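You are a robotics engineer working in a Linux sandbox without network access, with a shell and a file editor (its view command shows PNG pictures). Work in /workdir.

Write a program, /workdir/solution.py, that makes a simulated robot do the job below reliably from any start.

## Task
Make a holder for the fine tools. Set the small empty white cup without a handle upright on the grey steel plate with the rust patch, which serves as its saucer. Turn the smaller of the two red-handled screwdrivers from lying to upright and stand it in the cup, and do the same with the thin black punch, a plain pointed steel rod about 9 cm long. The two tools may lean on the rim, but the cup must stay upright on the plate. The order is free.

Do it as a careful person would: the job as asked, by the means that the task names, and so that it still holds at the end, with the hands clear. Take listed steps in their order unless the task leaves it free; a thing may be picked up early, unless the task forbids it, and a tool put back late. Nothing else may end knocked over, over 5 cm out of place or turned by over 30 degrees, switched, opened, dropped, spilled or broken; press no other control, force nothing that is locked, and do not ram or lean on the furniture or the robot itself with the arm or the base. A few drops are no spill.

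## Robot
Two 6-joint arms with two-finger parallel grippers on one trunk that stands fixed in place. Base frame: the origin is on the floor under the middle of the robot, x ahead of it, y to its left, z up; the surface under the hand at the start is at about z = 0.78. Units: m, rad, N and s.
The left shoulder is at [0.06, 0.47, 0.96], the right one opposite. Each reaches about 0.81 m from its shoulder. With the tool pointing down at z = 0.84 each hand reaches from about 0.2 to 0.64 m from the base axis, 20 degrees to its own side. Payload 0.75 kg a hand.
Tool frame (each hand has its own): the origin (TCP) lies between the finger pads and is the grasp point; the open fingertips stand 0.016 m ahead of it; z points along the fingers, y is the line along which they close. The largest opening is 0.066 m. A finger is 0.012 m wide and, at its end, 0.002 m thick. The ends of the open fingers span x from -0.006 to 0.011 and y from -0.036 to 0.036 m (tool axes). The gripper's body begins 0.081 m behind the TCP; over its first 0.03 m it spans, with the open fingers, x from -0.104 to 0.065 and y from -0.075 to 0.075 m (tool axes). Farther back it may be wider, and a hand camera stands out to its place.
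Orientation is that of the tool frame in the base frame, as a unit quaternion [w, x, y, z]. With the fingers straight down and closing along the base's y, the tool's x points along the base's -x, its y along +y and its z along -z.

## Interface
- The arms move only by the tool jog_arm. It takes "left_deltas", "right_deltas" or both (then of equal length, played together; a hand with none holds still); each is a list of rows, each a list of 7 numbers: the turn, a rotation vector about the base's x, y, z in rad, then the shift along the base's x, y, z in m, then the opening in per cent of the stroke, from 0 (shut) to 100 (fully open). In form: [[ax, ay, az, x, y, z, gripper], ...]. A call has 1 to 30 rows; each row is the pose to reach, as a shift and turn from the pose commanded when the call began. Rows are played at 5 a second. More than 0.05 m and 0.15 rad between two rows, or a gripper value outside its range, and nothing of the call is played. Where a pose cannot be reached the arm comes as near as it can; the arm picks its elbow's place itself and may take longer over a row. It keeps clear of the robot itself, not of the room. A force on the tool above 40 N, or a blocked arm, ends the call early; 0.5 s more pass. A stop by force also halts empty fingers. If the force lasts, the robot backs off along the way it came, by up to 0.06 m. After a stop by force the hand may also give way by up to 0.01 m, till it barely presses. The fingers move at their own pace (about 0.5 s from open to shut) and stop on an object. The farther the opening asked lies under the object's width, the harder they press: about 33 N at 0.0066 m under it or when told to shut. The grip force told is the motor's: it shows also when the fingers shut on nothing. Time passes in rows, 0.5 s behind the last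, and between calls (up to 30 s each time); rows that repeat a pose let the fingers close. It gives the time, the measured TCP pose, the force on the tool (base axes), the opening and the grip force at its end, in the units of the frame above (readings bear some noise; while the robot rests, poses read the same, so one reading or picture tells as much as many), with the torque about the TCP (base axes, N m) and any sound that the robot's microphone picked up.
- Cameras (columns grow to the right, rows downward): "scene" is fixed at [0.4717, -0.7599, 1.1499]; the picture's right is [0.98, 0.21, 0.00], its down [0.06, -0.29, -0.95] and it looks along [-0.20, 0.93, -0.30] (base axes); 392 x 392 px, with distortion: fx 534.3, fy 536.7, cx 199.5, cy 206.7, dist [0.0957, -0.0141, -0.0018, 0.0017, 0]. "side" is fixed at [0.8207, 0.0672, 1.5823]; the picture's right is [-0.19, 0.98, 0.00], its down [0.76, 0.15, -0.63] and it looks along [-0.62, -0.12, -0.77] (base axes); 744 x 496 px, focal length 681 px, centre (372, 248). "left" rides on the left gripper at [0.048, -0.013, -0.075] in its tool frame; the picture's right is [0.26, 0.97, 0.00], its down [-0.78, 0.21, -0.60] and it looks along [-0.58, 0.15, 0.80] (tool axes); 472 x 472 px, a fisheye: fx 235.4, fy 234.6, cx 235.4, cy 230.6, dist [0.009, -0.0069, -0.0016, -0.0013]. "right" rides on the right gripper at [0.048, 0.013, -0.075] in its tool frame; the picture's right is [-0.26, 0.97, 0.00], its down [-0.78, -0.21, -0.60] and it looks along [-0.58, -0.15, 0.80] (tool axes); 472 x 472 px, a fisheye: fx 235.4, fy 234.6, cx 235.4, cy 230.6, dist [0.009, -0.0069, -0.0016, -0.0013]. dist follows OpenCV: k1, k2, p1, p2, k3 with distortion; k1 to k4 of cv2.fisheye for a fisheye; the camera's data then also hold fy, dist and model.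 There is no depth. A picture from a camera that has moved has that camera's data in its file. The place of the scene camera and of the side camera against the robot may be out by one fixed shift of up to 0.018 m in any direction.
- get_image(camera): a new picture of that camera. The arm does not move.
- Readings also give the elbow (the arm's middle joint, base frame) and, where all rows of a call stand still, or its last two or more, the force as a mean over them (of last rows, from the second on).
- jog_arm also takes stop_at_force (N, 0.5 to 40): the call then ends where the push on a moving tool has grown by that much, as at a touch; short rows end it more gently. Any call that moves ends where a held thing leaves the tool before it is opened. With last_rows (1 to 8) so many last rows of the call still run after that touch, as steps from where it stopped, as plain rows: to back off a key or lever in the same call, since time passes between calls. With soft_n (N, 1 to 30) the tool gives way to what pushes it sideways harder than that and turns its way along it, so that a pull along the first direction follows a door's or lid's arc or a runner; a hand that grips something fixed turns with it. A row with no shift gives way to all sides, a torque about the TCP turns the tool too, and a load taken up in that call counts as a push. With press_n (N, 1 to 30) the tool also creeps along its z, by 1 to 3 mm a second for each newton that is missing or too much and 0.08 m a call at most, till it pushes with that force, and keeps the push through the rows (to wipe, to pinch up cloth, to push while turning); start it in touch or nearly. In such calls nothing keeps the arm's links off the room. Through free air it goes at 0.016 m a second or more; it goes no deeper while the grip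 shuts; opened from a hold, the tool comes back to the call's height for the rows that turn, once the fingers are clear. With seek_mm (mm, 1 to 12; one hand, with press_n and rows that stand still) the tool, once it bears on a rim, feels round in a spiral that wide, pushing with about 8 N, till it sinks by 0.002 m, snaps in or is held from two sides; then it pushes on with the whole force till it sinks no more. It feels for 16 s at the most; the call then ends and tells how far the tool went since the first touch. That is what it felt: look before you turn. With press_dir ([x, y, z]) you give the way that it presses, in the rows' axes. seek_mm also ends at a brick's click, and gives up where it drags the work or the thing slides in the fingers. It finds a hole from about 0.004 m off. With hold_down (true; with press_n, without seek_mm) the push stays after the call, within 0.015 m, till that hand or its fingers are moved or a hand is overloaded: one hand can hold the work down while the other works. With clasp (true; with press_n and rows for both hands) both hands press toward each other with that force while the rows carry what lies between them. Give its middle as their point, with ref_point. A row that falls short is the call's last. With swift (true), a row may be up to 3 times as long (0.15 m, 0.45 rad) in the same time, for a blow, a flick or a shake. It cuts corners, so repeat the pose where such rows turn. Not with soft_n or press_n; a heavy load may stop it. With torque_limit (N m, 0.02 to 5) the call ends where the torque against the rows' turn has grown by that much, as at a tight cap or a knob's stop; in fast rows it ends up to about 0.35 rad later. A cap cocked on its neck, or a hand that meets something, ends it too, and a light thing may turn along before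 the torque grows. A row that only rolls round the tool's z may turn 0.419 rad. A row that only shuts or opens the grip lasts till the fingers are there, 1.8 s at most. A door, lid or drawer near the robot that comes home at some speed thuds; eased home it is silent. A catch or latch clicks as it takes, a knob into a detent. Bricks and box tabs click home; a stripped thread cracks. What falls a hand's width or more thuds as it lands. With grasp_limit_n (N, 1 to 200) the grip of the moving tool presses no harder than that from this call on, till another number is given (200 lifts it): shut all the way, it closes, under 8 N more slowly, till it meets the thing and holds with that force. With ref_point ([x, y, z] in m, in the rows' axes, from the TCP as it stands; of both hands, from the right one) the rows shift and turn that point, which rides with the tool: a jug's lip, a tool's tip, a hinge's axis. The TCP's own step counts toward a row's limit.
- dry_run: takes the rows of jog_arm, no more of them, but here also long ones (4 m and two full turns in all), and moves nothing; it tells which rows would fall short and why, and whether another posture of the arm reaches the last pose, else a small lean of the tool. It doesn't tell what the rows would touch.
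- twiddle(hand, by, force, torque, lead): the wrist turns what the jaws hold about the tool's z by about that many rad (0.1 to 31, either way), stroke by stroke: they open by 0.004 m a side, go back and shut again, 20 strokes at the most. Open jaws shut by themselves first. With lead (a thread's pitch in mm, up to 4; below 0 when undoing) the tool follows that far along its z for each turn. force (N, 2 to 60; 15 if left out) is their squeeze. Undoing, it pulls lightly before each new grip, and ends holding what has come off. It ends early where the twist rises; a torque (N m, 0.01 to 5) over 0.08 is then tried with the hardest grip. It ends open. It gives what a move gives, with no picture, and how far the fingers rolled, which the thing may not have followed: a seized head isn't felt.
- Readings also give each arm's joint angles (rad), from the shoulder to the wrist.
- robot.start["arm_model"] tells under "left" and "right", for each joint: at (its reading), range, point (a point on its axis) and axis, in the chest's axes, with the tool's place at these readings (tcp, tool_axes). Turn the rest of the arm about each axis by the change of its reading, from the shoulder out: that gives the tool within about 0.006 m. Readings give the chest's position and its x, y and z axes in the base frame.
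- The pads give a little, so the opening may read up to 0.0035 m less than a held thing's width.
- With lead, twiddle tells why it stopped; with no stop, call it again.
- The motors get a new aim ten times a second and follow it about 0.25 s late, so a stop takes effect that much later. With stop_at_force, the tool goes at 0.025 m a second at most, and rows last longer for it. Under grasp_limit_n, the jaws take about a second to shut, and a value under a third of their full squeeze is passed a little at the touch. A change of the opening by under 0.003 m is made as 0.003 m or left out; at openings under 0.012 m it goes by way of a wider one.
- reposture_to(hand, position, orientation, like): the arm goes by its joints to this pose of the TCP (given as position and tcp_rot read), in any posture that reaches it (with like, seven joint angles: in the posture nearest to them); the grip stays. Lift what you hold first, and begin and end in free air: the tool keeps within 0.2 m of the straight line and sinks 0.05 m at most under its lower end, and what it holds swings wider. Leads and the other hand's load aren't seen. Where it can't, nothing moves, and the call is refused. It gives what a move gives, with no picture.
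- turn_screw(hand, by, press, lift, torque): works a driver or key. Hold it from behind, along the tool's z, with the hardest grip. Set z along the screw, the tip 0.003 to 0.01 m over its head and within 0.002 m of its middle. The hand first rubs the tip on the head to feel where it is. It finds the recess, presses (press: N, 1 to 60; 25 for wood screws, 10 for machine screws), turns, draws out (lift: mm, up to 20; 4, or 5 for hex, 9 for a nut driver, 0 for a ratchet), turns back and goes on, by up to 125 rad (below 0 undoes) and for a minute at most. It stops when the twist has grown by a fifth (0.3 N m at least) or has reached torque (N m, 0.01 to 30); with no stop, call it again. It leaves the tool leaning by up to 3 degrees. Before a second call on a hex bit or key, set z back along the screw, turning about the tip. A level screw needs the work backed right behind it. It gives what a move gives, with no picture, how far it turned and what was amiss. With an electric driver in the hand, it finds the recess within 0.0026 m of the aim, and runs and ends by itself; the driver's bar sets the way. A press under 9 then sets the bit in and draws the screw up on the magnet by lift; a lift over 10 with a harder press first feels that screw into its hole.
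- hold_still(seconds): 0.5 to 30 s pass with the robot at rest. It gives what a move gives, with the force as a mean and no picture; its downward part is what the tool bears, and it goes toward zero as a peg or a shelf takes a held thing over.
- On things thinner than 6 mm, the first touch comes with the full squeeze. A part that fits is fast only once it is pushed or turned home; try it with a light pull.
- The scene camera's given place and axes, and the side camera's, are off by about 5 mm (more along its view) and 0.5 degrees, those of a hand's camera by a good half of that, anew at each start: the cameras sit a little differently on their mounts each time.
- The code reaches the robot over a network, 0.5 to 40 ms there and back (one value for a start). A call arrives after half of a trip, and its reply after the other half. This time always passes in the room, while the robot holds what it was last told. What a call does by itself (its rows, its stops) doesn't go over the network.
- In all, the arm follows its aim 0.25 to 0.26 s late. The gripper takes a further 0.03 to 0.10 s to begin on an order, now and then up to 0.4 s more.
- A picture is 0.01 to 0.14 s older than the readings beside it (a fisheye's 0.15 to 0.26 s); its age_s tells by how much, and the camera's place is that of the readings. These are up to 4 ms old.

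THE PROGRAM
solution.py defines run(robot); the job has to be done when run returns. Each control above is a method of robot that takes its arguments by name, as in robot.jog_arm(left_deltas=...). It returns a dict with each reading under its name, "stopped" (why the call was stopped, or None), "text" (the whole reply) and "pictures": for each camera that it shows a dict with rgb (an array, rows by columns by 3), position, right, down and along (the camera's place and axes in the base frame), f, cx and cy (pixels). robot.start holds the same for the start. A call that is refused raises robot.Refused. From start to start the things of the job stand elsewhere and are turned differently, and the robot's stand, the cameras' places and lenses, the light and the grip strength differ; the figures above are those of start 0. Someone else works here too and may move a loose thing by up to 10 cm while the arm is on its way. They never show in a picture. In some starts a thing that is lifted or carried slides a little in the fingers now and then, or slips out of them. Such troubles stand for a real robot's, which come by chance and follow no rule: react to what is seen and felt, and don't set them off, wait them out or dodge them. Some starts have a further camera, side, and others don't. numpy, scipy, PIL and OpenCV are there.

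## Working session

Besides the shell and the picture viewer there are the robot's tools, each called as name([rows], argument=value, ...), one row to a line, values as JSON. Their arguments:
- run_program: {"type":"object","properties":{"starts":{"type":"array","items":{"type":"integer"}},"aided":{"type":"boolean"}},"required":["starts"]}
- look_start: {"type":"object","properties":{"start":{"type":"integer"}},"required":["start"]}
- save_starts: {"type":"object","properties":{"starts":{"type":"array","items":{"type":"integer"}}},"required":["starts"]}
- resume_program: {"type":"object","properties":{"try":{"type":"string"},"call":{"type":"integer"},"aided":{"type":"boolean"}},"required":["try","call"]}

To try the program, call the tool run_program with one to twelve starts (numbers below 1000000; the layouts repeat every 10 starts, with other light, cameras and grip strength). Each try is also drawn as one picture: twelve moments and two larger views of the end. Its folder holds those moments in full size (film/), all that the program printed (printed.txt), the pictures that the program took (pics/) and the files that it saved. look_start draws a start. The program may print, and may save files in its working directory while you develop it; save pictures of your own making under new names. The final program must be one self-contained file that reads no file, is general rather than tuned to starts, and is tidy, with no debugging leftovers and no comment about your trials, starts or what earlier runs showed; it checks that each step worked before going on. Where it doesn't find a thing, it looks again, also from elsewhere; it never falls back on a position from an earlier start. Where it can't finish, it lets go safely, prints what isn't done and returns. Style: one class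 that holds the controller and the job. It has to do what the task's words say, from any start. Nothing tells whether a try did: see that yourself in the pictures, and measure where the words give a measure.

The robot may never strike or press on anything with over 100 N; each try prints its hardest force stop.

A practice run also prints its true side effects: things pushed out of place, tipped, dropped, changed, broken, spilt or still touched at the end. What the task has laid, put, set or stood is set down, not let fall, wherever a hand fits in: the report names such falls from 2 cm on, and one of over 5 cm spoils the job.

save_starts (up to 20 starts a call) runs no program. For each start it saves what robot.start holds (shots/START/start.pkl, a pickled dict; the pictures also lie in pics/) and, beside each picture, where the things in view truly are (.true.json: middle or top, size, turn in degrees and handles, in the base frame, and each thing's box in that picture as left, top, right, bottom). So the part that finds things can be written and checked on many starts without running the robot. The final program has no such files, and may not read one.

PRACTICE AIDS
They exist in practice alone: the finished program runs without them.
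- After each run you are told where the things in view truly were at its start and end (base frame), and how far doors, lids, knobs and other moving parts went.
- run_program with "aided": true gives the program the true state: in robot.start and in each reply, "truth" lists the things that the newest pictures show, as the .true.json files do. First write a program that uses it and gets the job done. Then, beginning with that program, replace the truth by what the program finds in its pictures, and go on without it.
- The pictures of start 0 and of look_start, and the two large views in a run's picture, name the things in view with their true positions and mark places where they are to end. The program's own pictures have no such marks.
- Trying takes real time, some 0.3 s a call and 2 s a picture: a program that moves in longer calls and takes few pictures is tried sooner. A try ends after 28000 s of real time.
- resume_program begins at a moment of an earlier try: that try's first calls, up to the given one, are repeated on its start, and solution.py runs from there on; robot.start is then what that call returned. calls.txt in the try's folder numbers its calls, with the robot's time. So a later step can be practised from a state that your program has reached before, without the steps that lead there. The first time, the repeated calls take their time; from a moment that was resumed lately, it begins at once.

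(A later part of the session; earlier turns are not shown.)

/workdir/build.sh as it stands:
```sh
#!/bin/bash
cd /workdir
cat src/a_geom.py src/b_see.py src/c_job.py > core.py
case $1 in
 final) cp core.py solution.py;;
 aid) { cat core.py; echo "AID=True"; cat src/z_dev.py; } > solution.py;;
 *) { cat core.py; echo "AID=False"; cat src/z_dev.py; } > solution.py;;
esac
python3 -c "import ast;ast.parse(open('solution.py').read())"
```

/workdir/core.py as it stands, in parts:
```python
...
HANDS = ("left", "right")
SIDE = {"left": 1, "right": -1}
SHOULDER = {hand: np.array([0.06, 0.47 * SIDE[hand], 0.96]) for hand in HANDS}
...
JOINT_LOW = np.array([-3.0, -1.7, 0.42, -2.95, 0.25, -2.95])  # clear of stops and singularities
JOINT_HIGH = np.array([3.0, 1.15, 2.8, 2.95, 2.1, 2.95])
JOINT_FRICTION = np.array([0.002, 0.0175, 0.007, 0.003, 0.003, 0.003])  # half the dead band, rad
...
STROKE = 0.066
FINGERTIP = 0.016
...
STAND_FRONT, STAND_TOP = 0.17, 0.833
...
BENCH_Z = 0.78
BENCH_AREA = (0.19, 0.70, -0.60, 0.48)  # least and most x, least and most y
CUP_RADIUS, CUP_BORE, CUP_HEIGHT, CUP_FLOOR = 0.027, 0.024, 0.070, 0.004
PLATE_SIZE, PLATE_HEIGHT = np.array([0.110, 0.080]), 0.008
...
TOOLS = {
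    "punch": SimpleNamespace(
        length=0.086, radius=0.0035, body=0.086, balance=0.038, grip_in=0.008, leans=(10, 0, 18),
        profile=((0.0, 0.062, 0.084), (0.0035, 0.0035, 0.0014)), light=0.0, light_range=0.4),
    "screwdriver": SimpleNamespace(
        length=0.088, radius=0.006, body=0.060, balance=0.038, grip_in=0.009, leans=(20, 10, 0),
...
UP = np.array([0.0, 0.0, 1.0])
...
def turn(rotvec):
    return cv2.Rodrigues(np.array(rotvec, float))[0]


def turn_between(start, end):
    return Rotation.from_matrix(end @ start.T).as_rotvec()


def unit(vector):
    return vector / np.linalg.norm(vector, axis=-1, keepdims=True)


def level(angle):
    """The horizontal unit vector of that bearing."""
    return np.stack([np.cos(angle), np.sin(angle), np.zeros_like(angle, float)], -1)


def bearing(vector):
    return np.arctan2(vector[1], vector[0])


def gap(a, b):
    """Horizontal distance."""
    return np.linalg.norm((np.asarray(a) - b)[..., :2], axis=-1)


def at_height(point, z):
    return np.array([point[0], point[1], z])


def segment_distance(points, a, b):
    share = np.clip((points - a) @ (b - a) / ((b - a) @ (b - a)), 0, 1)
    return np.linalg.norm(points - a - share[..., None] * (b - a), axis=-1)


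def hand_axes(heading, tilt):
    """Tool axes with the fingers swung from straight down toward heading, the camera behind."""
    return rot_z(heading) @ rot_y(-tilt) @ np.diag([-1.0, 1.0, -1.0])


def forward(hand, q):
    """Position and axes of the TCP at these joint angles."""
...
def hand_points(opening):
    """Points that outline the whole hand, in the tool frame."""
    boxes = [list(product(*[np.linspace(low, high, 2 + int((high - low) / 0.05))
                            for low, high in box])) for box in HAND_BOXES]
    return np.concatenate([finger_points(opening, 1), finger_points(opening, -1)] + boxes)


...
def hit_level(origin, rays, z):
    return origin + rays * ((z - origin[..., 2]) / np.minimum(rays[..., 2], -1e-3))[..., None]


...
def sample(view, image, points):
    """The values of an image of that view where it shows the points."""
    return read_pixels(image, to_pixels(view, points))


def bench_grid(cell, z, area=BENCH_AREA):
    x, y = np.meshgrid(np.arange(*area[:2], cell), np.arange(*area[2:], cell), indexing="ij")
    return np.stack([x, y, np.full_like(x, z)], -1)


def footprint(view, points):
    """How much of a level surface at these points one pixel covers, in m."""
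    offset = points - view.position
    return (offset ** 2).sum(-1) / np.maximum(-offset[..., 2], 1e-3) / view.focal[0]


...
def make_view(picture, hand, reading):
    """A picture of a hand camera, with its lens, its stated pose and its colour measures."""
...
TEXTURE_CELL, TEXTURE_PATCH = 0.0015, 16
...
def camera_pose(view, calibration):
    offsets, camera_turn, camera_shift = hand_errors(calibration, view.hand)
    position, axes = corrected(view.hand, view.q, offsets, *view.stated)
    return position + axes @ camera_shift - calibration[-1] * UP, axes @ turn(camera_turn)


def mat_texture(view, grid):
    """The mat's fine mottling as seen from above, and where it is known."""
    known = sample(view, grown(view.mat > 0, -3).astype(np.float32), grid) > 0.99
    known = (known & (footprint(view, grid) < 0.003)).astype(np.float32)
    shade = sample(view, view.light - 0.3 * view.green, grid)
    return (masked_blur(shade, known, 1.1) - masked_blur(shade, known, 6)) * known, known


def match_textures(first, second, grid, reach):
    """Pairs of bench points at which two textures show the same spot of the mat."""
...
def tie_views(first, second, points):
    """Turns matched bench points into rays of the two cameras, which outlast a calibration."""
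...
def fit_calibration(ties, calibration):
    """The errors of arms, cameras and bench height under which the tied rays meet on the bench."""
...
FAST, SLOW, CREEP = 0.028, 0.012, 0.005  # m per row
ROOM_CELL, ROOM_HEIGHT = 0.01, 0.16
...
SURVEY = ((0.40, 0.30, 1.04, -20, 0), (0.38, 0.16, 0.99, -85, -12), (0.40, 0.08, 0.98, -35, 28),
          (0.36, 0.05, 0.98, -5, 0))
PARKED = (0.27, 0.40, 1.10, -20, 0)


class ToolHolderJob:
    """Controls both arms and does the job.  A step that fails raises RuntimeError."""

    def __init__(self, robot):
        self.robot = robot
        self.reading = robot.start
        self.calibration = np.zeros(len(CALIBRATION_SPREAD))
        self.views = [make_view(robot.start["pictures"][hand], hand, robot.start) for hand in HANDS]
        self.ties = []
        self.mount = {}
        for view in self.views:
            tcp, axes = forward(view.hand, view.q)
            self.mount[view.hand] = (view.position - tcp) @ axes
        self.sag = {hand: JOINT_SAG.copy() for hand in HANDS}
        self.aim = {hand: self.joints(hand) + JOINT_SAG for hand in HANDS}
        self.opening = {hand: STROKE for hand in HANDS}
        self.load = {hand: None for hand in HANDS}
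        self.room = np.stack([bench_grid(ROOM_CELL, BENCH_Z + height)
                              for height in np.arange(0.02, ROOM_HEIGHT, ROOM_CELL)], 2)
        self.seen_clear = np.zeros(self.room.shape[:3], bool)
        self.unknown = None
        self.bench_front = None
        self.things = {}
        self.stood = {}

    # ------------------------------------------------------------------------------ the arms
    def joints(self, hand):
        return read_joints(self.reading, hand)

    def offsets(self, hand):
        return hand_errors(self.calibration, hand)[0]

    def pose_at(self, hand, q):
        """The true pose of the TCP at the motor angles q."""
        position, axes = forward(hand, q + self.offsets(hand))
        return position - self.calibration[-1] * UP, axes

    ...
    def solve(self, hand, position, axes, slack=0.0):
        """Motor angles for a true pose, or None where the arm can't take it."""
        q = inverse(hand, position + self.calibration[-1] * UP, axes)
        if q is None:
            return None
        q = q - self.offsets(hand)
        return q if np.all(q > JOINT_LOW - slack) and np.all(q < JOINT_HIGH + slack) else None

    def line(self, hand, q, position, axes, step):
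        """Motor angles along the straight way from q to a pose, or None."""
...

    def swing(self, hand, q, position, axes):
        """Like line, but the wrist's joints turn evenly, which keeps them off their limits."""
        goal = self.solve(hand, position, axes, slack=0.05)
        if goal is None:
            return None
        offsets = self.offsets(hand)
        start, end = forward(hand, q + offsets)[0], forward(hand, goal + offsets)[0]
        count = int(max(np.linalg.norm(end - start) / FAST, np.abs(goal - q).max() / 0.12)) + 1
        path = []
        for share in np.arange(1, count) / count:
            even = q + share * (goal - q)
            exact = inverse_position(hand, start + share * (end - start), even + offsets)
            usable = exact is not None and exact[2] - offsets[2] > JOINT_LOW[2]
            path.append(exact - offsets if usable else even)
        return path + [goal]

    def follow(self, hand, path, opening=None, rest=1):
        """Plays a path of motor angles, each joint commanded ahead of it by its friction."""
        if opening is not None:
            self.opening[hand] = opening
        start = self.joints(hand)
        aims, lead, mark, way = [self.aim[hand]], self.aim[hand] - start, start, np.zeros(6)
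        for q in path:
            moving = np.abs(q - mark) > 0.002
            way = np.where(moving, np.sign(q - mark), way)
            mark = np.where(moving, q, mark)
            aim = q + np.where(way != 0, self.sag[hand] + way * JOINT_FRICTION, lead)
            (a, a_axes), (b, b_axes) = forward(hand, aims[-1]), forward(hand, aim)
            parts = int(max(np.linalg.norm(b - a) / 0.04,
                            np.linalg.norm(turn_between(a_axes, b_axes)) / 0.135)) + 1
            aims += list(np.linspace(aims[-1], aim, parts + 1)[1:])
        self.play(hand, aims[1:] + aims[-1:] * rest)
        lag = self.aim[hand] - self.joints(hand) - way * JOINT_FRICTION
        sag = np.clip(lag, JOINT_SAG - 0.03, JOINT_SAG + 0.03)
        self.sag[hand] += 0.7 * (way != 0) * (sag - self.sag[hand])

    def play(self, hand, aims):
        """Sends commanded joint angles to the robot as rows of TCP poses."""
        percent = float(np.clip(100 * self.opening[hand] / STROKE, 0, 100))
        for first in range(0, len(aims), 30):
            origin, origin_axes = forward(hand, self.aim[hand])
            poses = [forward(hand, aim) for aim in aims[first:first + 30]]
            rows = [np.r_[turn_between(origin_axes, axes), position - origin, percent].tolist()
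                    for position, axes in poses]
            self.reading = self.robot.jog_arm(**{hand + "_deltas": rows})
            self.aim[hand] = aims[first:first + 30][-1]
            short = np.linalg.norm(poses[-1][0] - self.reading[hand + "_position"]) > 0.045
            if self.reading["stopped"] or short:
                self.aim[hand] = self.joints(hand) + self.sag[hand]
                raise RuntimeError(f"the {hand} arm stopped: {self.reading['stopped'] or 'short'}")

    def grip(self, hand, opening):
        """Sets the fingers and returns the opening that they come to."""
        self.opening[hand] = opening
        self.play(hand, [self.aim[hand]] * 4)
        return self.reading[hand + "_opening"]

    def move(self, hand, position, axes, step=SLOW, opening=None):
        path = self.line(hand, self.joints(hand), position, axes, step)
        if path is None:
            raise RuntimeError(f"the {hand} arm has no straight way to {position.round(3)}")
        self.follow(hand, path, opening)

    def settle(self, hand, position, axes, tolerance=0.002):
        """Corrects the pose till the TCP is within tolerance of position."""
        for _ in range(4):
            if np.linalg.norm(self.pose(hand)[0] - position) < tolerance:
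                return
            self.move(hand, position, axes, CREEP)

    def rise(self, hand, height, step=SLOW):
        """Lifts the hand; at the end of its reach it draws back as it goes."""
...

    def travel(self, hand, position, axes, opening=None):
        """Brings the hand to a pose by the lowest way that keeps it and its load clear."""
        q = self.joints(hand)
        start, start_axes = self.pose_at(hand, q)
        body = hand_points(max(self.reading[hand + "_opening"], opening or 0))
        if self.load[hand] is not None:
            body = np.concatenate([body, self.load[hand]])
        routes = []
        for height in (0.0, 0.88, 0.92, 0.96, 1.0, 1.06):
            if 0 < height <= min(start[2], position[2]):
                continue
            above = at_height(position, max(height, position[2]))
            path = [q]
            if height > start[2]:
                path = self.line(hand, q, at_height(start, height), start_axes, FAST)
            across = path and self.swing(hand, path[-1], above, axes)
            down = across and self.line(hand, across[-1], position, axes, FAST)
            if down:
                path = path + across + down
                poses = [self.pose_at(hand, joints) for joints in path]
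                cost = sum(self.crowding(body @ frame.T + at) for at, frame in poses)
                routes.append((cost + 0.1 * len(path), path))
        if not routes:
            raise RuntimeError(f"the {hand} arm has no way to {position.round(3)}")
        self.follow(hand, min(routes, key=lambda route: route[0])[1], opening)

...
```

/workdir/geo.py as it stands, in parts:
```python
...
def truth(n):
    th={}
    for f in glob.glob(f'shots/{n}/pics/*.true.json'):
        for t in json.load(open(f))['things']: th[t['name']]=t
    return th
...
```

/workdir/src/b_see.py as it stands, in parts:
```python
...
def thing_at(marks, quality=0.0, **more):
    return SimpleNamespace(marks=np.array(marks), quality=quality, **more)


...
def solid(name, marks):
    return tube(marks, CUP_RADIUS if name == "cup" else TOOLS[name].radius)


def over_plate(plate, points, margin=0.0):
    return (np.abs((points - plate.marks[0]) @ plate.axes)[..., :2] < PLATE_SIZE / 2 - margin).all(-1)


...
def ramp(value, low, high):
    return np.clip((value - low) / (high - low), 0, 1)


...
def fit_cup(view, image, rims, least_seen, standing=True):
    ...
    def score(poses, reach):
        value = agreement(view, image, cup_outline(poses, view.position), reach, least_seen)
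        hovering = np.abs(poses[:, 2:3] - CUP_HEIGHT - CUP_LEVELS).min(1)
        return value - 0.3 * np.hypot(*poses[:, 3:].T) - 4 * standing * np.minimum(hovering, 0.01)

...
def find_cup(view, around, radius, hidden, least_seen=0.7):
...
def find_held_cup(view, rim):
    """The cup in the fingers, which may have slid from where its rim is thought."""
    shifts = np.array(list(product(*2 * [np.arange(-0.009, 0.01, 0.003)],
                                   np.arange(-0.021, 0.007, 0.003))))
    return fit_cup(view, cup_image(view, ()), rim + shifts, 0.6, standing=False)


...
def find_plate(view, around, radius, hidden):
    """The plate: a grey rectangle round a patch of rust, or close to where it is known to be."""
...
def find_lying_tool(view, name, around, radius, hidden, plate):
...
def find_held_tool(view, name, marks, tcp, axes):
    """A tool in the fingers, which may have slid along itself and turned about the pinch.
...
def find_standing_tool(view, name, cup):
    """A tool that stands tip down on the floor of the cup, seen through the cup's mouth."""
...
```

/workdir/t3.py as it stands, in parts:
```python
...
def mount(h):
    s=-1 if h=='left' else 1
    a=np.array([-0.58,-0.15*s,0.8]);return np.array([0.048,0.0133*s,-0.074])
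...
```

```bash
cd /workdir && python3 - <<'E'
s=open('src/a_geom.py').read()
s=s.replace("0.027, 0.024, 0.070, 0.004","0.027, 0.0245, 0.070, 0.004")
open('src/a_geom.py','w').write(s)
s=open('src/b_see.py').read()
s=s.replace("value - 0.3 * np.hypot","value - 0.45 * np.hypot")
open('src/b_see.py','w').write(s)
s=open('src/c_job.py').read()
head=s[:s.index("    def travel(")]
head=head.replace('''PARKED = (0.27, 0.40, 1.10, -20, 0)
''','''PARKED = (0.27, 0.40, 1.10, -20, 0)
# The quality that a fit needs: anywhere, and close to where the thing was seen before.
LEAST_QUALITY = {"cup": (0.68, 0.55), "plate": (0.62, 0.5), "punch": (0.75, 0.62),
                 "screwdriver": (0.75, 0.62)}
GRIP_WIDTH = {"cup": (0.044, 0.060), "punch": (0.003, 0.009), "screwdriver": (0.007, 0.014)}
CUP_GRIP_DEPTH = 0.018
TRIES = 6  # for each of the three steps
''')
head=head.replace('''        self.load = {hand: None for hand in HANDS}
''','''        self.held = {}  # hand: the thing in it, with marks in the tool frame
''')
head=head.replace('''        self.unknown = None
''','''        self.seen_mat = np.zeros(self.room.shape[:2], bool)
        self.unknown = None
''')
head=head.replace('''        self.things = {}
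        self.stood = {}
''','''        self.things = {}  # name: where it was seen last
        self.lifted = set()  # tools that may be in the cup
        self.stood = {}  # name: a tool seen standing in the cup
''')
head=head.replace('''        self.play(hand, aims[1:] + aims[-1:] * rest)
''','''        self.play(hand, aims[1:] + aims[-1:] * rest)
        if np.linalg.norm(forward(hand, path[-1])[0] - self.reading[hand + "_position"]) > 0.035:
            self.aim[hand] = self.joints(hand) + self.sag[hand]
            raise RuntimeError(f"the {hand} arm fell short")
''')
old=head[head.index("            self.reading = self.robot.jog_arm"):head.index("    def grip(")]
head=head.replace(old,'''            try:
                self.reading = self.robot.jog_arm(**{hand + "_deltas": rows})
            except self.robot.Refused as refusal:
                raise RuntimeError(f"a move of the {hand} arm was refused: {refusal}") from None
            self.aim[hand] = aims[first:first + 30][-1]
            if self.reading["stopped"]:
                self.aim[hand] = self.joints(hand)
                raise RuntimeError(f"the {hand} arm {self.reading['stopped']}")

''')
body='''    def body(self, hand, opening=0.0):
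        """Points that outline a hand and what it holds, in the tool frame."""
        points = hand_points(max(self.reading[hand + "_opening"], opening))
        held = self.held.get(hand)
        if held is None:
            return points
        return np.concatenate([points, solid("cup", held.marks) if held.name == "cup"
                               else np.linspace(*held.marks, 6)])

    def travel(self, hand, position, axes, opening=None, step=FAST):
        """Brings the hand to a pose by the lowest way that keeps it and its load clear."""
        q = self.joints(hand)
        start, start_axes = self.pose_at(hand, q)
        body, routes = self.body(hand, opening or 0), []
        for height in (0.0, 0.88, 0.92, 0.96, 1.0, 1.06):
            if 0 < height <= min(start[2], position[2]):
                continue
            above = at_height(position, max(height, position[2]))
            path = [q]
            if height > start[2]:
                path = self.line(hand, q, at_height(start, height), start_axes, step)
            across = path and self.swing(hand, path[-1], above, axes, step)
            down = across and self.line(hand, across[-1], position, axes, step)
            if down:
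                path = path + across + down
                poses = [self.pose_at(hand, joints) for joints in path]
                cost = sum(self.crowding(body @ frame.T + at) for at, frame in poses)
                routes.append((cost + 0.1 * len(path), path))
        if not routes:
            raise RuntimeError(f"the {hand} arm has no way to {position.round(3)}")
        self.follow(hand, min(routes, key=lambda route: route[0])[1], opening)

    def outlook(self, hand, x, y, z, heading, tilt):
        side = SIDE[hand]
        return np.array([x, side * y, z]), hand_axes(np.radians(side * heading), np.radians(tilt))

    def is_parked(self, hand):
        return np.linalg.norm(self.pose(hand)[0] - self.outlook(hand, *PARKED)[0]) < 0.04

    def park(self, hand):
        if not self.is_parked(hand):
            self.travel(hand, *self.outlook(hand, *PARKED))

    def make_way_for(self, hand):
        self.park(HANDS[1 - HANDS.index(hand)])

    def strain(self, hand, *poses):
        """How awkward the worst of these poses is: near a limit, or with the forearm rolled far."""
        postures = [self.solve(hand, *pose) for pose in poses]
        if any(q is None for q in postures):
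            return np.inf
        return max(8 * np.clip(0.3 - np.minimum(q - JOINT_LOW, JOINT_HIGH - q), 0, None).sum()
                   + 0.3 * abs(q[3]) + 0.1 * abs(q[5]) for q in postures)

    # ------------------------------------------------------------------------------ the room

    def look(self, hand):
        """Takes a picture, improves the calibration with it and notes the free room it shows."""
        picture = self.robot.get_image(camera=hand)["pictures"][hand]
        view = make_view(picture, hand, self.reading)
        view.position, view.axes = camera_pose(view, self.calibration)
        self.views.append(view)
        if self.bench_front is not None:
            view.texture = mat_texture(view, bench_grid(TEXTURE_CELL, BENCH_Z))
            partners = sorted(self.views[:-1],
                              key=lambda other: -(other.texture[1] * view.texture[1]).sum())[:3]
            self.calibrate([(view, other) for other in partners], 0.015)
            self.note_room(view)
        return view

    def calibrate(self, pairs, reach):
        grid = bench_grid(TEXTURE_CELL, BENCH_Z)
        for view in {id(view): view for pair in pairs for view in pair}.values():
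            view.texture = mat_texture(view, grid)
        for first, second in pairs:
            points = match_textures(first.texture, second.texture, grid, reach)
            if points is not None:
                self.ties.append(tie_views(first, second, points))
        if self.ties:
            self.calibration = fit_calibration(self.ties, self.calibration)
        for view in self.views:
            view.position, view.axes = camera_pose(view, self.calibration)

    def note_room(self, view):
        """A place is free if the mat, or the gap before the bench, is seen through it."""
        below = hit_level(view.position, self.room - view.position, BENCH_Z)
        before = (below[..., 0] < self.bench_front + 0.01) & (self.room[..., 2] < view.position[2])
        self.seen_mat |= sample(view, view.mat, bench_grid(ROOM_CELL, BENCH_Z)) > 0.9
        self.note_clear((sample(view, view.mat, self.room) > 0.9)
                        | (before & (sample(view, view.free, self.room) > 0.9))
                        | (self.room[..., 0] < self.bench_front))

    def note_clear(self, places):
        self.seen_clear |= places
        self.unknown = uniform_filter((~self.seen_clear).astype(np.float32), 3) ** 2

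    def crowding(self, points, mind_cup=True):
        """A penalty for points of a hand that come near the stand, the cup or unknown room."""
        x, z = points[:, 0], points[:, 2]
        cost = 5.0 * ((x < STAND_FRONT + 0.012) & (z < STAND_TOP + 0.022)).sum()
        cost += 5.0 * (z < BENCH_Z - 0.004).sum()
        if mind_cup and "cup" in self.things:
            rim = self.things["cup"].marks[1]
            top = rim[2] + (0.035 if self.lifted else 0.012)
            cost += 5.0 * ((gap(points, rim) < CUP_RADIUS + 0.022) & (z < top)).sum()
        if self.unknown is None:
            return cost + (z < BENCH_Z + ROOM_HEIGHT).sum()
        cells = np.round((points - self.room[0, 0, 0]) / ROOM_CELL).astype(int)
        cells = cells[np.all((cells >= 0) & (cells < self.unknown.shape), axis=1)]
        return cost + 0.5 * self.unknown[tuple(cells.T)].sum()

    def survey(self):
        """Looks over the bench with both hands, calibrates, and finds the things."""
        for hand in HANDS:
            self.make_way_for(hand)
            for outlook in SURVEY:
                self.travel(hand, *self.outlook(hand, *outlook))
                self.look(hand)
        for reach in (0.045, 0.025, 0.008):
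            self.ties = []
            self.calibrate(list(combinations(self.views, 2)), reach)
        grid = bench_grid(TEXTURE_CELL, BENCH_Z)
        cover = np.max([view.texture[1] for view in self.views], axis=0).mean(1)
        self.bench_front = grid[np.argmax(cover > 0.5 * cover.max()), 0, 0] - 0.005
        for view in self.views:
            self.note_room(view)
        for name in LEAST_QUALITY:
            self.pick_out(name, self.views[2:])

    def pick_out(self, name, views, leniency=0.0):
        """Notes the thing's best fit in these views, if there is one; sharp views count more."""
        fits = [(thing.quality - 80 * footprint(view, thing.marks[0]), thing) for view in views
                if (thing := self.spot(name, view, leniency=leniency))]
        if fits:
            self.things[name] = max(fits, key=lambda fit: fit[0])[1]

    def spot(self, name, view, around=None, radius=0.0, leniency=0.0):
        """Looks for a thing in a view, within radius of around or anywhere."""
        hidden = [solid(held.name, self.in_base(hand, held.marks))
                  for hand, held in self.held.items()]
        if name != "cup" and "cup" in self.things:
            hidden.append(solid("cup", self.things["cup"].marks))
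        if name == "cup":
            thing = find_cup(view, around, radius, hidden)
        elif name == "plate":
            thing = find_plate(view, around, radius, hidden)
        else:
            thing = find_lying_tool(view, name, around, radius, hidden, self.things.get("plate"))
        least = LEAST_QUALITY[name][around is not None and radius < 0.03] - leniency
        return thing if thing and thing.quality > least else None

    def update(self, name, view):
        """Measures a thing anew in a view; returns how far it has moved, inf if it isn't seen."""
        old = self.things[name]
        new = (self.spot(name, view, old.marks.mean(0), 0.15)
               or self.spot(name, view, old.marks.mean(0), 0.015))
        if new is None:
            return np.inf
        self.things[name] = new
        if name == "plate":
            self.note_clear(over_plate(new, self.room))
        return np.linalg.norm(new.marks - old.marks, axis=1).max()

    def vantage(self, hand, target, sight, tilts, distances, used=()):
        """The handiest pose that shows target along sight (tool frame), and not from a used place."""
        body, now, options = self.body(hand, self.opening[hand]), self.joints(hand), []
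        for swivel, (i, tilt), (j, distance) in product(range(-90, 91, 15), enumerate(tilts),
                                                        enumerate(distances)):
            axes = hand_axes(bearing(target - SHOULDER[hand]) + np.radians(swivel),
                             np.radians(tilt))
            camera = target - distance * axes @ unit(np.array(sight))
            position = camera - axes @ self.mount[hand]
            cost = self.strain(hand, (position, axes)) + 0.6 * (i + j) + self.is_parked(hand)
            if cost < np.inf:
                cost += self.crowding(body @ axes.T + position)
                cost += 0.3 * np.abs(self.solve(hand, position, axes) - now).max()
                cost += sum(8 * ramp(np.linalg.norm(camera - view.position), 0.1, 0) for view in used)
            options.append(SimpleNamespace(cost=cost, hand=hand, position=position, axes=axes))
        return cheapest(options)

    def look_down_at(self, target, distance=0.16, used=()):
        """Takes a close picture of a place from above with the handier of the two empty hands."""
        pose = cheapest(self.vantage(hand, target, (-0.13, 0, 1), (8, 18, -2, 30, 45),
                                     distance + np.array([0, 0.04, 0.1]), used) for hand in HANDS)
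        if pose.cost == np.inf:
            raise RuntimeError(f"no hand gets a view of {target.round(3)}")
        self.make_way_for(pose.hand)
        self.travel(pose.hand, pose.position, pose.axes, STROKE)
        return self.look(pose.hand)

    def search(self, name):
        """Looks over the whole bench again for a thing."""
        self.things.pop(name, None)
        views = []
        for hand in sorted(HANDS, key=self.is_parked):
            self.make_way_for(hand)
            for outlook in SURVEY:
                self.travel(hand, *self.outlook(hand, *outlook), STROKE)
                views.append(self.look(hand))
            self.pick_out(name, views[-len(SURVEY):])
            if name in self.things:
                return
        self.pick_out(name, views, leniency=0.15)
        if name not in self.things:
            raise RuntimeError(f"the {name} was not found")

    def locate(self, name):
        """Finds a thing wherever it is now, and returns a close view of it."""
        used = []
        for distance in (0.16, 0.24, 0.18, None, 0.16, 0.20):
            if distance is None or name not in self.things:
                self.search(name)
            used.append(self.look_down_at(self.things[name].marks[-1 if name == "cup" else slice(None)]
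                                          .reshape(-1, 3).mean(0), distance or 0.16, used))
            change = self.update(name, used[-1])
            if change < 0.025:
                return used[-1]
            if change < np.inf:
                used = []
        del self.things[name]
        raise RuntimeError(f"no clear view of the {name}")

    # ------------------------------------------------------------------------------ grasping

    def in_base(self, hand, points):
        position, axes = self.pose(hand)
        return position + points @ axes.T

    def approach(self, name, plan, heights, opening):
        """Lowers an open hand over a thing while pictures confirm its place; returns the grasp."""
        for _ in range(5):
            grasp = plan()
            if grasp.cost == np.inf:
                raise RuntimeError(f"no hand can take the {name} as it is placed")
            hand = grasp.hand
            self.make_way_for(hand)
            self.travel(hand, grasp.position + heights[0] * UP, grasp.axes, STROKE)
            change = self.update(name, self.look(hand))
            checked = plan(grasp.choice) if change < 0.012 else None
            if checked and checked.cost < grasp.cost + 3:
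                self.opening[hand] = opening
                self.play(hand, [self.aim[hand]] * 2)
                self.move(hand, checked.position + heights[1] * UP, checked.axes, 0.008)
                change = self.update(name, self.look(hand))
                checked = plan(grasp.choice) if change < 0.006 else None
                if checked and checked.cost < np.inf:
                    self.settle(hand, checked.position + heights[1] * UP, checked.axes)
                    return checked
                self.rise(hand, 0.04)
            if change == np.inf:
                self.locate(name)
        raise RuntimeError(f"the {name} did not stay in view")

    def holds(self, hand, name):
        low, high = GRIP_WIDTH[name]
        return low < self.reading[hand + "_opening"] < high

    def take(self, hand, name):
        """Notes a thing as held, as it was last seen."""
        position, axes = self.pose(hand)
        self.held[hand] = thing_at((self.things[name].marks - position) @ axes, name=name)

    def update_held(self, hand, view):
        """Measures the held thing anew; returns how far its lower end has slid in the hand."""
        held, (position, axes) = self.held[hand], self.pose(hand)
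        if not self.holds(hand, held.name):
            raise RuntimeError(f"the {held.name} slipped out of the fingers")
        if held.name == "cup":
            found = find_held_cup(view, self.in_base(hand, held.marks)[1])
            found.marks = (found.marks - position) @ axes
        else:
            found = find_held_tool(view, held.name, held.marks, position, axes)
        if found.quality < 0.45:
            return 0.0
        slid, held.marks = np.linalg.norm(found.marks - held.marks, axis=1).max(), found.marks
        return slid

    def let_go(self, hand):
        """Opens the fingers just clear of the held thing and notes where that is."""
        held = self.held.pop(hand)
        self.things[held.name] = thing_at(self.in_base(hand, held.marks))
        self.grip(hand, clear_opening(held.name))

    # ------------------------------------------------------------------------------- the cup

    def cup_seat(self):
        """Where on the plate the cup's base goes: a little toward the arm with the longer way."""
        plate = self.things["plate"]
        centre = plate.marks[0]
        far = max(SHOULDER.values(), key=lambda shoulder: gap(shoulder, centre))
        shift = unit(at_height(far - centre, 0)) * np.clip(gap(far, centre) - 0.74, 0, 0.015)
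        limit = np.r_[PLATE_SIZE / 2 - CUP_RADIUS - 0.008, 0]
        return centre + plate.axes @ np.clip(shift @ plate.axes, -limit, limit)

    def cup_is_seated(self):
        base, rim = self.things["cup"].marks
        return (over_plate(self.things["plate"], rim, CUP_RADIUS - 0.002)
                and gap(base, rim) < 0.011)

    def plan_cup_grasp(self, choice=None):
        (base, rim), seat, body = self.things["cup"].marks, self.cup_seat(), hand_points(STROKE)
        upright = aligning(UP, rim - base) if gap(base, rim) > 0.006 else np.eye(3)
        position, target = rim - CUP_GRIP_DEPTH * upright[:, 2], seat + (CUP_HEIGHT - CUP_GRIP_DEPTH) * UP
        plans = []
        for hand, tilt, swivel in ([choice] if choice else
                                   product(HANDS, (12, 0, 22, 32, 42), range(-90, 91, 15))):
            axes, seat_axes = [
                hand_axes(bearing(place - SHOULDER[hand]) + np.radians(swivel), np.radians(tilt))
                for place in (base, seat)]
            axes = upright @ axes
            cost = self.strain(hand, (position, axes), (position + 0.06 * UP, axes),
                               (target, seat_axes), (target + 0.06 * UP, seat_axes))
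            if cost < np.inf:
                cost += 0.03 * abs(tilt - 10) + 0.01 * abs(swivel)
                cost += self.crowding(body @ axes.T + position + 0.02 * UP, mind_cup=False)
                cost += sum(3 * ramp(abs((tool.marks[0] - rim) @ axes[:, 1]), 0.01, 0.025)
                            for tool in self.stood.values())
            plans.append(SimpleNamespace(cost=cost, hand=hand, position=position, axes=axes,
                                         seat_axes=seat_axes, choice=(hand, tilt, swivel)))
        return cheapest(plans)

    def cup_pose(self, hand, axes, place):
        """The pose near these axes in which the held cup stands upright on a place."""
        base, rim = self.held[hand].marks
        if gap(axes @ rim, axes @ base) > 0.002:
            axes = aligning(axes @ (rim - base), UP) @ axes
        return place - axes @ base, axes

    def carry_cup(self, hand, axes, place):
        """Brings the held cup, low and slowly, to just over a place."""
        position, axes = self.cup_pose(hand, axes, at_height(place, BENCH_Z + 0.021))
        self.travel(hand, position, axes, step=SLOW)
        self.settle(hand, position, axes, 0.003)

    def lower_cup(self, hand, axes, place):
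        position, axes = self.cup_pose(hand, axes, place)
        self.move(hand, position - 0.002 * UP, axes, 0.003)
        self.let_go(hand)
        self.rise(hand, 0.055, 0.007)

    def set_cup_on_plate(self):
        grasp = self.approach("cup", self.plan_cup_grasp, (0.06, 0.04), STROKE)
        hand, axes = grasp.hand, grasp.axes
        self.move(hand, grasp.position, axes, CREEP)
        self.settle(hand, grasp.position, axes, 0.003)
        if self.update("cup", self.look(hand)) > 0.006:
            raise RuntimeError("the cup is not between the fingers")
        self.grip(hand, 0.0)
        if not self.holds(hand, "cup"):
            raise RuntimeError("the fingers did not close on the cup")
        self.take(hand, "cup")
        origin = self.held[hand].origin = self.things.pop("cup").marks[0]
        self.note_clear(gap(self.room, origin) < CUP_RADIUS + 0.02)
        self.move(hand, grasp.position + (BENCH_Z + 0.021 - origin[2]) * UP, axes, CREEP)
        self.update_held(hand, self.look(hand))
        for _ in range(4):
            self.carry_cup(hand, grasp.seat_axes, self.cup_seat())
            view = self.look(hand)
            slid, moved = self.update_held(hand, view), self.update("plate", view)
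            if moved == np.inf:
                raise RuntimeError("the plate is not under the cup")
            if slid < 0.004 and moved < 0.005:
                return self.lower_cup(hand, grasp.seat_axes, self.cup_seat())
        raise RuntimeError("the cup did not come to rest over the plate")

    # ----------------------------------------------------------------------------- the tools

    def plan_tool_grasp(self, name, choice=None):
        """A pinch near the butt, best with the tip on the camera's side, so it can point down."""
        (butt, tip), kind = self.things[name].marks, TOOLS[name]
        body, way, plans = hand_points(clear_opening(name)), unit(tip - butt), []
        pinch = butt + kind.grip_in * way
        for hand, sense, lean in [choice] if choice else product(HANDS, (1, -1), kind.leans):
            axes = hand_axes(bearing(-sense * way), -np.radians(lean))
            position = at_height(pinch - FINGERTIP * axes[:, 2],
                                 pinch[2] - kind.radius - (body @ axes[2]).min())
            cost = self.strain(hand, (position, axes), (position + 0.05 * UP, axes))
            if cost < np.inf:
                stand = self.plan_stand(hand, name, (np.array([butt, tip]) - position) @ axes)
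                cost += self.crowding(body @ axes.T + position) + 0.7 * kind.leans.index(lean)
                cost += min(stand.cost, 25)
            plans.append(SimpleNamespace(cost=cost, hand=hand, position=position, axes=axes,
                                         choice=(hand, sense, lean)))
        return cheapest(plans)

    def plan_stand(self, hand, name, marks):
        """The pose in which a tool, held with these marks, stands in the cup clear of the other."""
        rim, radius = self.things["cup"].marks[1], TOOLS[name].radius
        body, way = hand_points(clear_opening(name)), unit(marks[1] - marks[0])
        feet = rim - (CUP_HEIGHT - CUP_FLOOR - 0.002) * UP + np.concatenate(
            [r * level(np.arange(0, 2 * np.pi, np.pi / 8)) for r in (0, 0.005, 0.01, 0.014)])
        best = SimpleNamespace(cost=np.inf)
        for swivel, lean in product(range(-75, 76, 15), (10, 4, -4, -10)):
            heading = bearing(rim - SHOULDER[hand]) + np.radians(swivel)
            axes = hand_axes(heading, np.arctan2(way[0], way[2]) - np.radians(lean))
            shafts = feet[:, None] - np.linspace(0, CUP_HEIGHT, 8)[:, None] * (axes @ way)
            room = CUP_BORE - gap(shafts, rim).max(1)
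            for other, tool in self.stood.items():
                ends = tool.marks * [1, 1, 0]
                room = np.minimum(room, 0.004 + segment_distance(feet * [1, 1, 0], *ends))
                room = np.minimum(room, segment_distance(shafts, *tool.marks).min(1)
                                  - TOOLS[other].radius)
            merit = np.minimum(room - radius, 0.010) - 0.1 * gap(feet, rim)
            position = feet[merit.argmax()] - axes @ marks[1]
            cost = self.strain(hand, (position, axes), (position + (CUP_HEIGHT + 0.012) * UP, axes))
            if cost < best.cost:
                points = body @ axes.T + position
                cost += self.crowding(points, mind_cup=False) + 0.05 * (10 - lean)
                cost += 500 * (0.010 - merit.max())
                cost += sum(4 * ramp(gap(points, tool.marks[0]).min(), 0.018, 0.008)
                            for tool in self.stood.values())
                if cost < best.cost:
                    best = SimpleNamespace(cost=cost, position=position, axes=axes)
        return best

    def touch_down(self, hand, position, axes):
        """Lowers the fingertips till the bench holds them back, then takes the load off them."""
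        self.move(hand, position + 0.006 * UP, axes, CREEP)
        self.settle(hand, position + 0.006 * UP, axes)
        sag, over = self.sag[hand].copy(), self.joints(hand)
        for depth in (0.002, 0.0045, 0.007):
            self.move(hand, position - depth * UP, axes, 0.003)
            self.sag[hand] = sag.copy()
            if self.pose(hand)[0][2] > position[2] - depth + 0.002:
                break
        q = self.joints(hand)
        self.play(hand, [q + sag + 0.7 * np.sign(over - q) * JOINT_FRICTION] * 2)

    def pick_tool(self, name):
        """Takes a lying tool by its butt, lifts it and returns the hand."""
        if name not in self.things or name in self.lifted:
            self.locate(name)
        grasp = self.approach(name, lambda choice=None: self.plan_tool_grasp(name, choice),
                              (0.05, 0.016), clear_opening(name))
        hand = grasp.hand
        self.touch_down(hand, grasp.position, grasp.axes)
        self.grip(hand, 0.0)
        if not self.holds(hand, name) or self.update(name, self.look(hand)) > 0.009:
            self.grip(hand, clear_opening(name))
            raise RuntimeError(f"the fingers did not close on the butt of the {name}")
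        self.take(hand, name)
        self.lifted.add(name)
        self.rise(hand, 0.035, 0.007)
        self.update_held(hand, self.look(hand))
        return hand

    def lay_down(self, hand):
        """Lays the held tool on free mat between the arms, handy for the arm nearer the cup."""
        held, places = self.held[hand], bench_grid(ROOM_CELL, BENCH_Z)
        free = self.seen_mat.copy()
        for name, thing in self.things.items():
            if name != held.name:
                free &= gap(places, thing.marks.mean(0)) > (0.07 if name == "plate" else 0.045)
        room = ROOM_CELL * cv2.distanceTransform(free.astype(np.uint8), cv2.DIST_L2, 5)
        merit = np.minimum(room, 0.06) - 0.1 * gap(places, (self.bench_front + 0.08, 0.03, 0))
        place = places[np.unravel_index(merit.argmax(), merit.shape)]
        cup = self.things["cup"].marks[0] if "cup" in self.things else place
        handy = unit(at_height(min(SHOULDER.values(), key=lambda at: gap(at, cup)) - place, 0))
        way, body, options = unit(held.marks[1] - held.marks[0]), self.body(hand), []
        tilt = np.clip(np.arctan(-way[2] / way[0]), -0.45, 0.8)
        for heading in np.radians(np.arange(0, 360, 15)):
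            axes = hand_axes(heading, tilt)
            lowest = min((body @ axes[2]).min(), (held.marks @ axes[2]).min() - TOOLS[held.name].radius)
            position = at_height(place - axes @ held.marks.mean(0), BENCH_Z - lowest)
            cost = self.strain(hand, (position, axes), (position + 0.03 * UP, axes))
            cost += self.crowding(body @ axes.T + position) - 2 * handy @ axes @ way
            options.append(SimpleNamespace(cost=cost, position=position, axes=axes))
        pose = cheapest(options)
        self.travel(hand, pose.position + 0.03 * UP, pose.axes)
        self.move(hand, pose.position, pose.axes, CREEP)
        self.let_go(hand)
        self.rise(hand, 0.05)

    def aim_at_cup(self, hand, name):
        """Holds the tool over its place in the cup; returns the pose in which it stands there."""
        pose = self.vantage(hand, self.things["cup"].marks[1], (-0.12, -0.28 * SIDE[hand], 1),
                            (35, 45, 55), (0.17, 0.20, 0.24))
        if pose.cost < np.inf:
            self.travel(hand, pose.position, pose.axes)
            view = self.look(hand)
            self.update_held(hand, view)
            if self.update("cup", view) == np.inf or not self.cup_is_seated():
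                raise RuntimeError("the cup is not where it was on the plate")
        for _ in range(4):
            stand = self.plan_stand(hand, name, self.held[hand].marks)
            if stand.cost == np.inf:
                break
            above = stand.position + (CUP_HEIGHT + (0.022 if self.stood else 0.012)) * UP
            self.travel(hand, above, stand.axes)
            self.settle(hand, above, stand.axes)
            if self.update_held(hand, self.look(hand)) < 0.005:
                return stand
        raise RuntimeError(f"the {name} can't be held over the cup")

    def stand_tool(self, name):
        hand = self.pick_tool(name)
        if self.plan_stand(hand, name, self.held[hand].marks).cost > 25:
            return self.lay_down(hand)
        stand = self.aim_at_cup(hand, name)
        self.move(hand, stand.position, stand.axes, CREEP)
        view, rim = self.look(hand), self.things["cup"].marks[1]
        cup = find_cup(view, rim, 0.012, (), least_seen=0.25)
        if cup is None or cup.quality < 0.3 or gap(cup.marks[1], rim) > 0.012:
            raise RuntimeError(f"the {name} is not in the cup")
        self.let_go(hand)
        self.move(hand, stand.position + 0.02 * UP - 0.03 * stand.axes[:, 2], stand.axes, CREEP)
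        self.rise(hand, 0.035)

    # ------------------------------------------------------------------------------- the job

    def inspect(self):
        """Finds out from close by where cup and plate are and which tools stand in the cup."""
        views = [self.locate("cup")]
        self.stood = {}
        while True:
            for name in self.lifted - set(self.stood):
                tool = find_standing_tool(views[-1], name, self.things["cup"])
                if tool.quality > 0.35:
                    self.stood[name] = tool
            if len(self.stood) == len(self.lifted) or len(views) == 2:
                break
            views.append(self.look_down_at(self.things["cup"].marks[1], used=views))
            self.update("cup", views[-1])
        if "plate" not in self.things or self.update("plate", views[-1]) > 0.01:
            self.locate("plate")

    def steps_left(self):
        seated = {"cup", "plate"} <= set(self.things) and self.cup_is_seated()
        return ["cup"] * (not seated) + [name for name in TOOLS if name not in self.stood]

    def free_hands(self):
        """After a failed step: sets down what is still held and lifts the hands clear."""
        for hand in HANDS:
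            held = self.held.get(hand)
            if held and not self.holds(hand, held.name):
                self.let_go(hand)
            elif held and held.name == "cup":
                axes = self.pose(hand)[1]
                self.carry_cup(hand, axes, held.origin)
                self.lower_cup(hand, axes, held.origin)
            elif held:
                self.rise(hand, 0.09 if self.in_base(hand, held.marks)[:, 2].max() > 0.85 else 0.02)
                self.lay_down(hand)
            elif self.opening[hand] == 0:
                self.grip(hand, min(self.reading[hand + "_opening"] + 0.014, STROKE))
            if self.pose(hand)[0][2] < 0.91:
                self.rise(hand, 0.06)

    def attempt(self, step, *args):
        """Runs a step and tells whether it went through."""
        try:
            step(*args)
            return True
        except RuntimeError as trouble:
            print(f"{step.__name__}: {trouble}")
            return False

    def run(self):
        tries, todo = dict.fromkeys(("cup", "inspect", *TOOLS), 0), ["cup", *TOOLS]
        surveyed = any(self.attempt(self.survey) for _ in range(3))
        while surveyed and tries["inspect"] < 3:
            if not any(self.attempt(self.free_hands) for _ in range(3)):
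                break
            if not self.attempt(self.inspect):
                tries["inspect"] += 1
                continue
            todo = self.steps_left()
            doable = [name for name in (["cup"] if "cup" in todo else todo) if tries[name] < TRIES]
            if not doable:
                break
            tries[doable[0]] += 1
            if doable[0] == "cup":
                self.attempt(self.set_cup_on_plate)
            else:
                self.attempt(self.stand_tool, doable[0])
        for hand in HANDS:
            self.attempt(self.park, hand)
        for name in todo:
            print("Not done: the", name, "is not", "on the plate." if name == "cup" else "in the cup.")
        if not todo:
            print("Done: the cup is on the plate and both tools stand in it.")


def run(robot):
    ToolHolderJob(robot).run()
'''
head=head.replace("def swing(self, hand, q, position, axes):","def swing(self, hand, q, position, axes, step):").replace("np.linalg.norm(end - start) / FAST, np.abs(goal - q).max() / 0.12)","np.linalg.norm(end - start), np.abs(goal - q).max() / 4.3) / step").replace("count = int(max(np.linalg.norm(end - start), np.abs(goal - q).max() / 4.3) / step) + 1","count = int(max(np.linalg.norm(end - start), np.abs(goal - q).max() / 4.3) / step) + 1")
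head=head.replace('''

class ToolHolderJob:''','''

def cheapest(options):
    return min(options, key=lambda option: option.cost)


def clear_opening(name):
    """The opening at which the fingers pass a thing on both sides."""
    return STROKE if name == "cup" else 2 * TOOLS[name].radius + 0.014


class ToolHolderJob:''')
open('src/c_job.py','w').write(head+body)
s=open('src/a_geom.py').read()
s=s.replace('''def level(angle):''','''def aligning(start, end):
    """The least rotation that turns one direction into another."""
    axis = np.cross(unit(start), unit(end))
    return turn(unit(axis + 1e-12) * np.arctan2(np.linalg.norm(axis), unit(start) @ unit(end)))


def level(angle):''')
open('src/a_geom.py','w').write(s)
E
grep -n "count = " src/c_job.py
cat > src/z_dev.py <<'E'


# ======== development only
import pickle as _pk, traceback as _tb, time as _tm, builtins as _bi
_LOG=[]
def dbg(*a): _LOG.append(' '.join(str(np.round(x,4)) if isinstance(x,(np.ndarray,float)) else str(x) for x in a))
def print(*a): dbg('>>>',*a); _bi.print(' '.join(map(str,a))[:110])
class _Rec:
    def __init__(s,r): s.r=r; s.start=r.start; s.Refused=r.Refused; s.calls=[]; s.truth={}; s.note(r.start)
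    def note(s,o):
        for t in o.get('truth',[]): s.truth[t['name']]=t
    def __getattr__(s,n):
        f=getattr(s.r,n)
        def g(**k):
            o=f(**k); s.note(o); s.calls.append((n,k,o))
            x=[l for l in o['text'].split('\n') if not l.startswith(('left_','right_','chest','t:','stops so far')) and 'joints allow' not in l]
            if n!='get_image' and (x or o.get('stopped')): dbg('  !!',len(s.calls),n,x)
            return o
        return g
_JOB=[]
def _n(): return len(_JOB[0].robot.calls)
def _wrap(name,show=None):
    f=getattr(ToolHolderJob,name)
    def g(self,*a,**k):
        r=f(self,*a,**k)
        dbg(len(self.robot.calls),name,*show(self,a,r))
        return r
    g.__name__=name
    setattr(ToolHolderJob,name,g)
def _wrapf(name):
    f=globals()[name]
    def g(*a,**k):
        r=f(*a,**k)
        dbg('     ',name,[x for x in a if isinstance(x,(str,float))],r and (round(float(r.quality),2),r.marks.round(4).tolist()))
        return r
    globals()[name]=g
for _f in('find_cup','find_held_cup','find_plate','find_lying_tool','find_held_tool','find_standing_tool'): _wrapf(_f)
def _err(s,a,r):
    p,R=s.pose(a[0]); return [a[0],a[1].round(3),'err',((p-a[1])*1000).round(1),np.degrees(turn_between(a[2],R)).round(1),'F',s.reading[a[0]+'_contact_force'],'t',s.reading['t']]
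for _f in('move','travel','touch_down'): _wrap(_f,_err)
_NM={'cup':'soap cup','plate':'steel plate','punch':'centre punch','screwdriver':'small screwdriver'}
_wrap('grip',lambda s,a,r:[a,r,s.reading[a[0]+'_grip_force']])
_wrap('look',lambda s,a,r:[a,'ties',len(s.ties),'dz',round(s.calibration[-1]*1000,1),'op',s.reading[a[0]+'_opening']])
_wrap('approach',lambda s,a,r:[a[0],r.choice,float(r.cost)])
_wrap('update',lambda s,a,r:[a[0],float(r),'truth',s.robot.truth.get(_NM[a[0]],{}).get('centre')])
_wrap('update_held',lambda s,a,r:[s.held[a[0]].name,float(r),'mid',s.in_base(a[0],s.held[a[0]].marks).mean(0),'truth',s.robot.truth.get(_NM[s.held[a[0]].name],{}).get('centre')])
_wrap('aim_at_cup',lambda s,a,r:[a,float(r.cost),'foot',s.in_base(a[0],s.held[a[0]].marks)[1]-s.things['cup'].marks[1]])
_wrap('inspect',lambda s,a,r:[s.steps_left()])
_wrap('survey',lambda s,a,r:[len(s.ties),s.bench_front,np.degrees(s.offsets('left')).round(1),np.degrees(s.offsets('right')).round(1),{k:(v.marks.mean(0).round(3).tolist(),round(float(v.quality),2)) for k,v in s.things.items()}])
def run(robot):
    r=_Rec(robot); job=None; t0=_tm.process_time()
    try:
        job=ToolHolderJob(r); _JOB[:]=[job]; job.run()
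    except Exception: dbg(_tb.format_exc()); _bi.print(_tb.format_exc()[-150:])
    dbg('cpu',_tm.process_time()-t0)
    open('dbg.txt','w').write('\n'.join(_LOG)+'\n')
    _pk.dump((robot.start,r.calls,job.calibration),open('rec.pkl','wb'))
E
./build.sh dev; python3 -m pyflakes core.py 2>&1 | head
```

```text
87:        count = int(max(np.linalg.norm(position - start) / step,
104:        count = int(max(np.linalg.norm(end - start), np.abs(goal - q).max() / 4.3) / step) + 1
python3.13: No module named pyflakes
```

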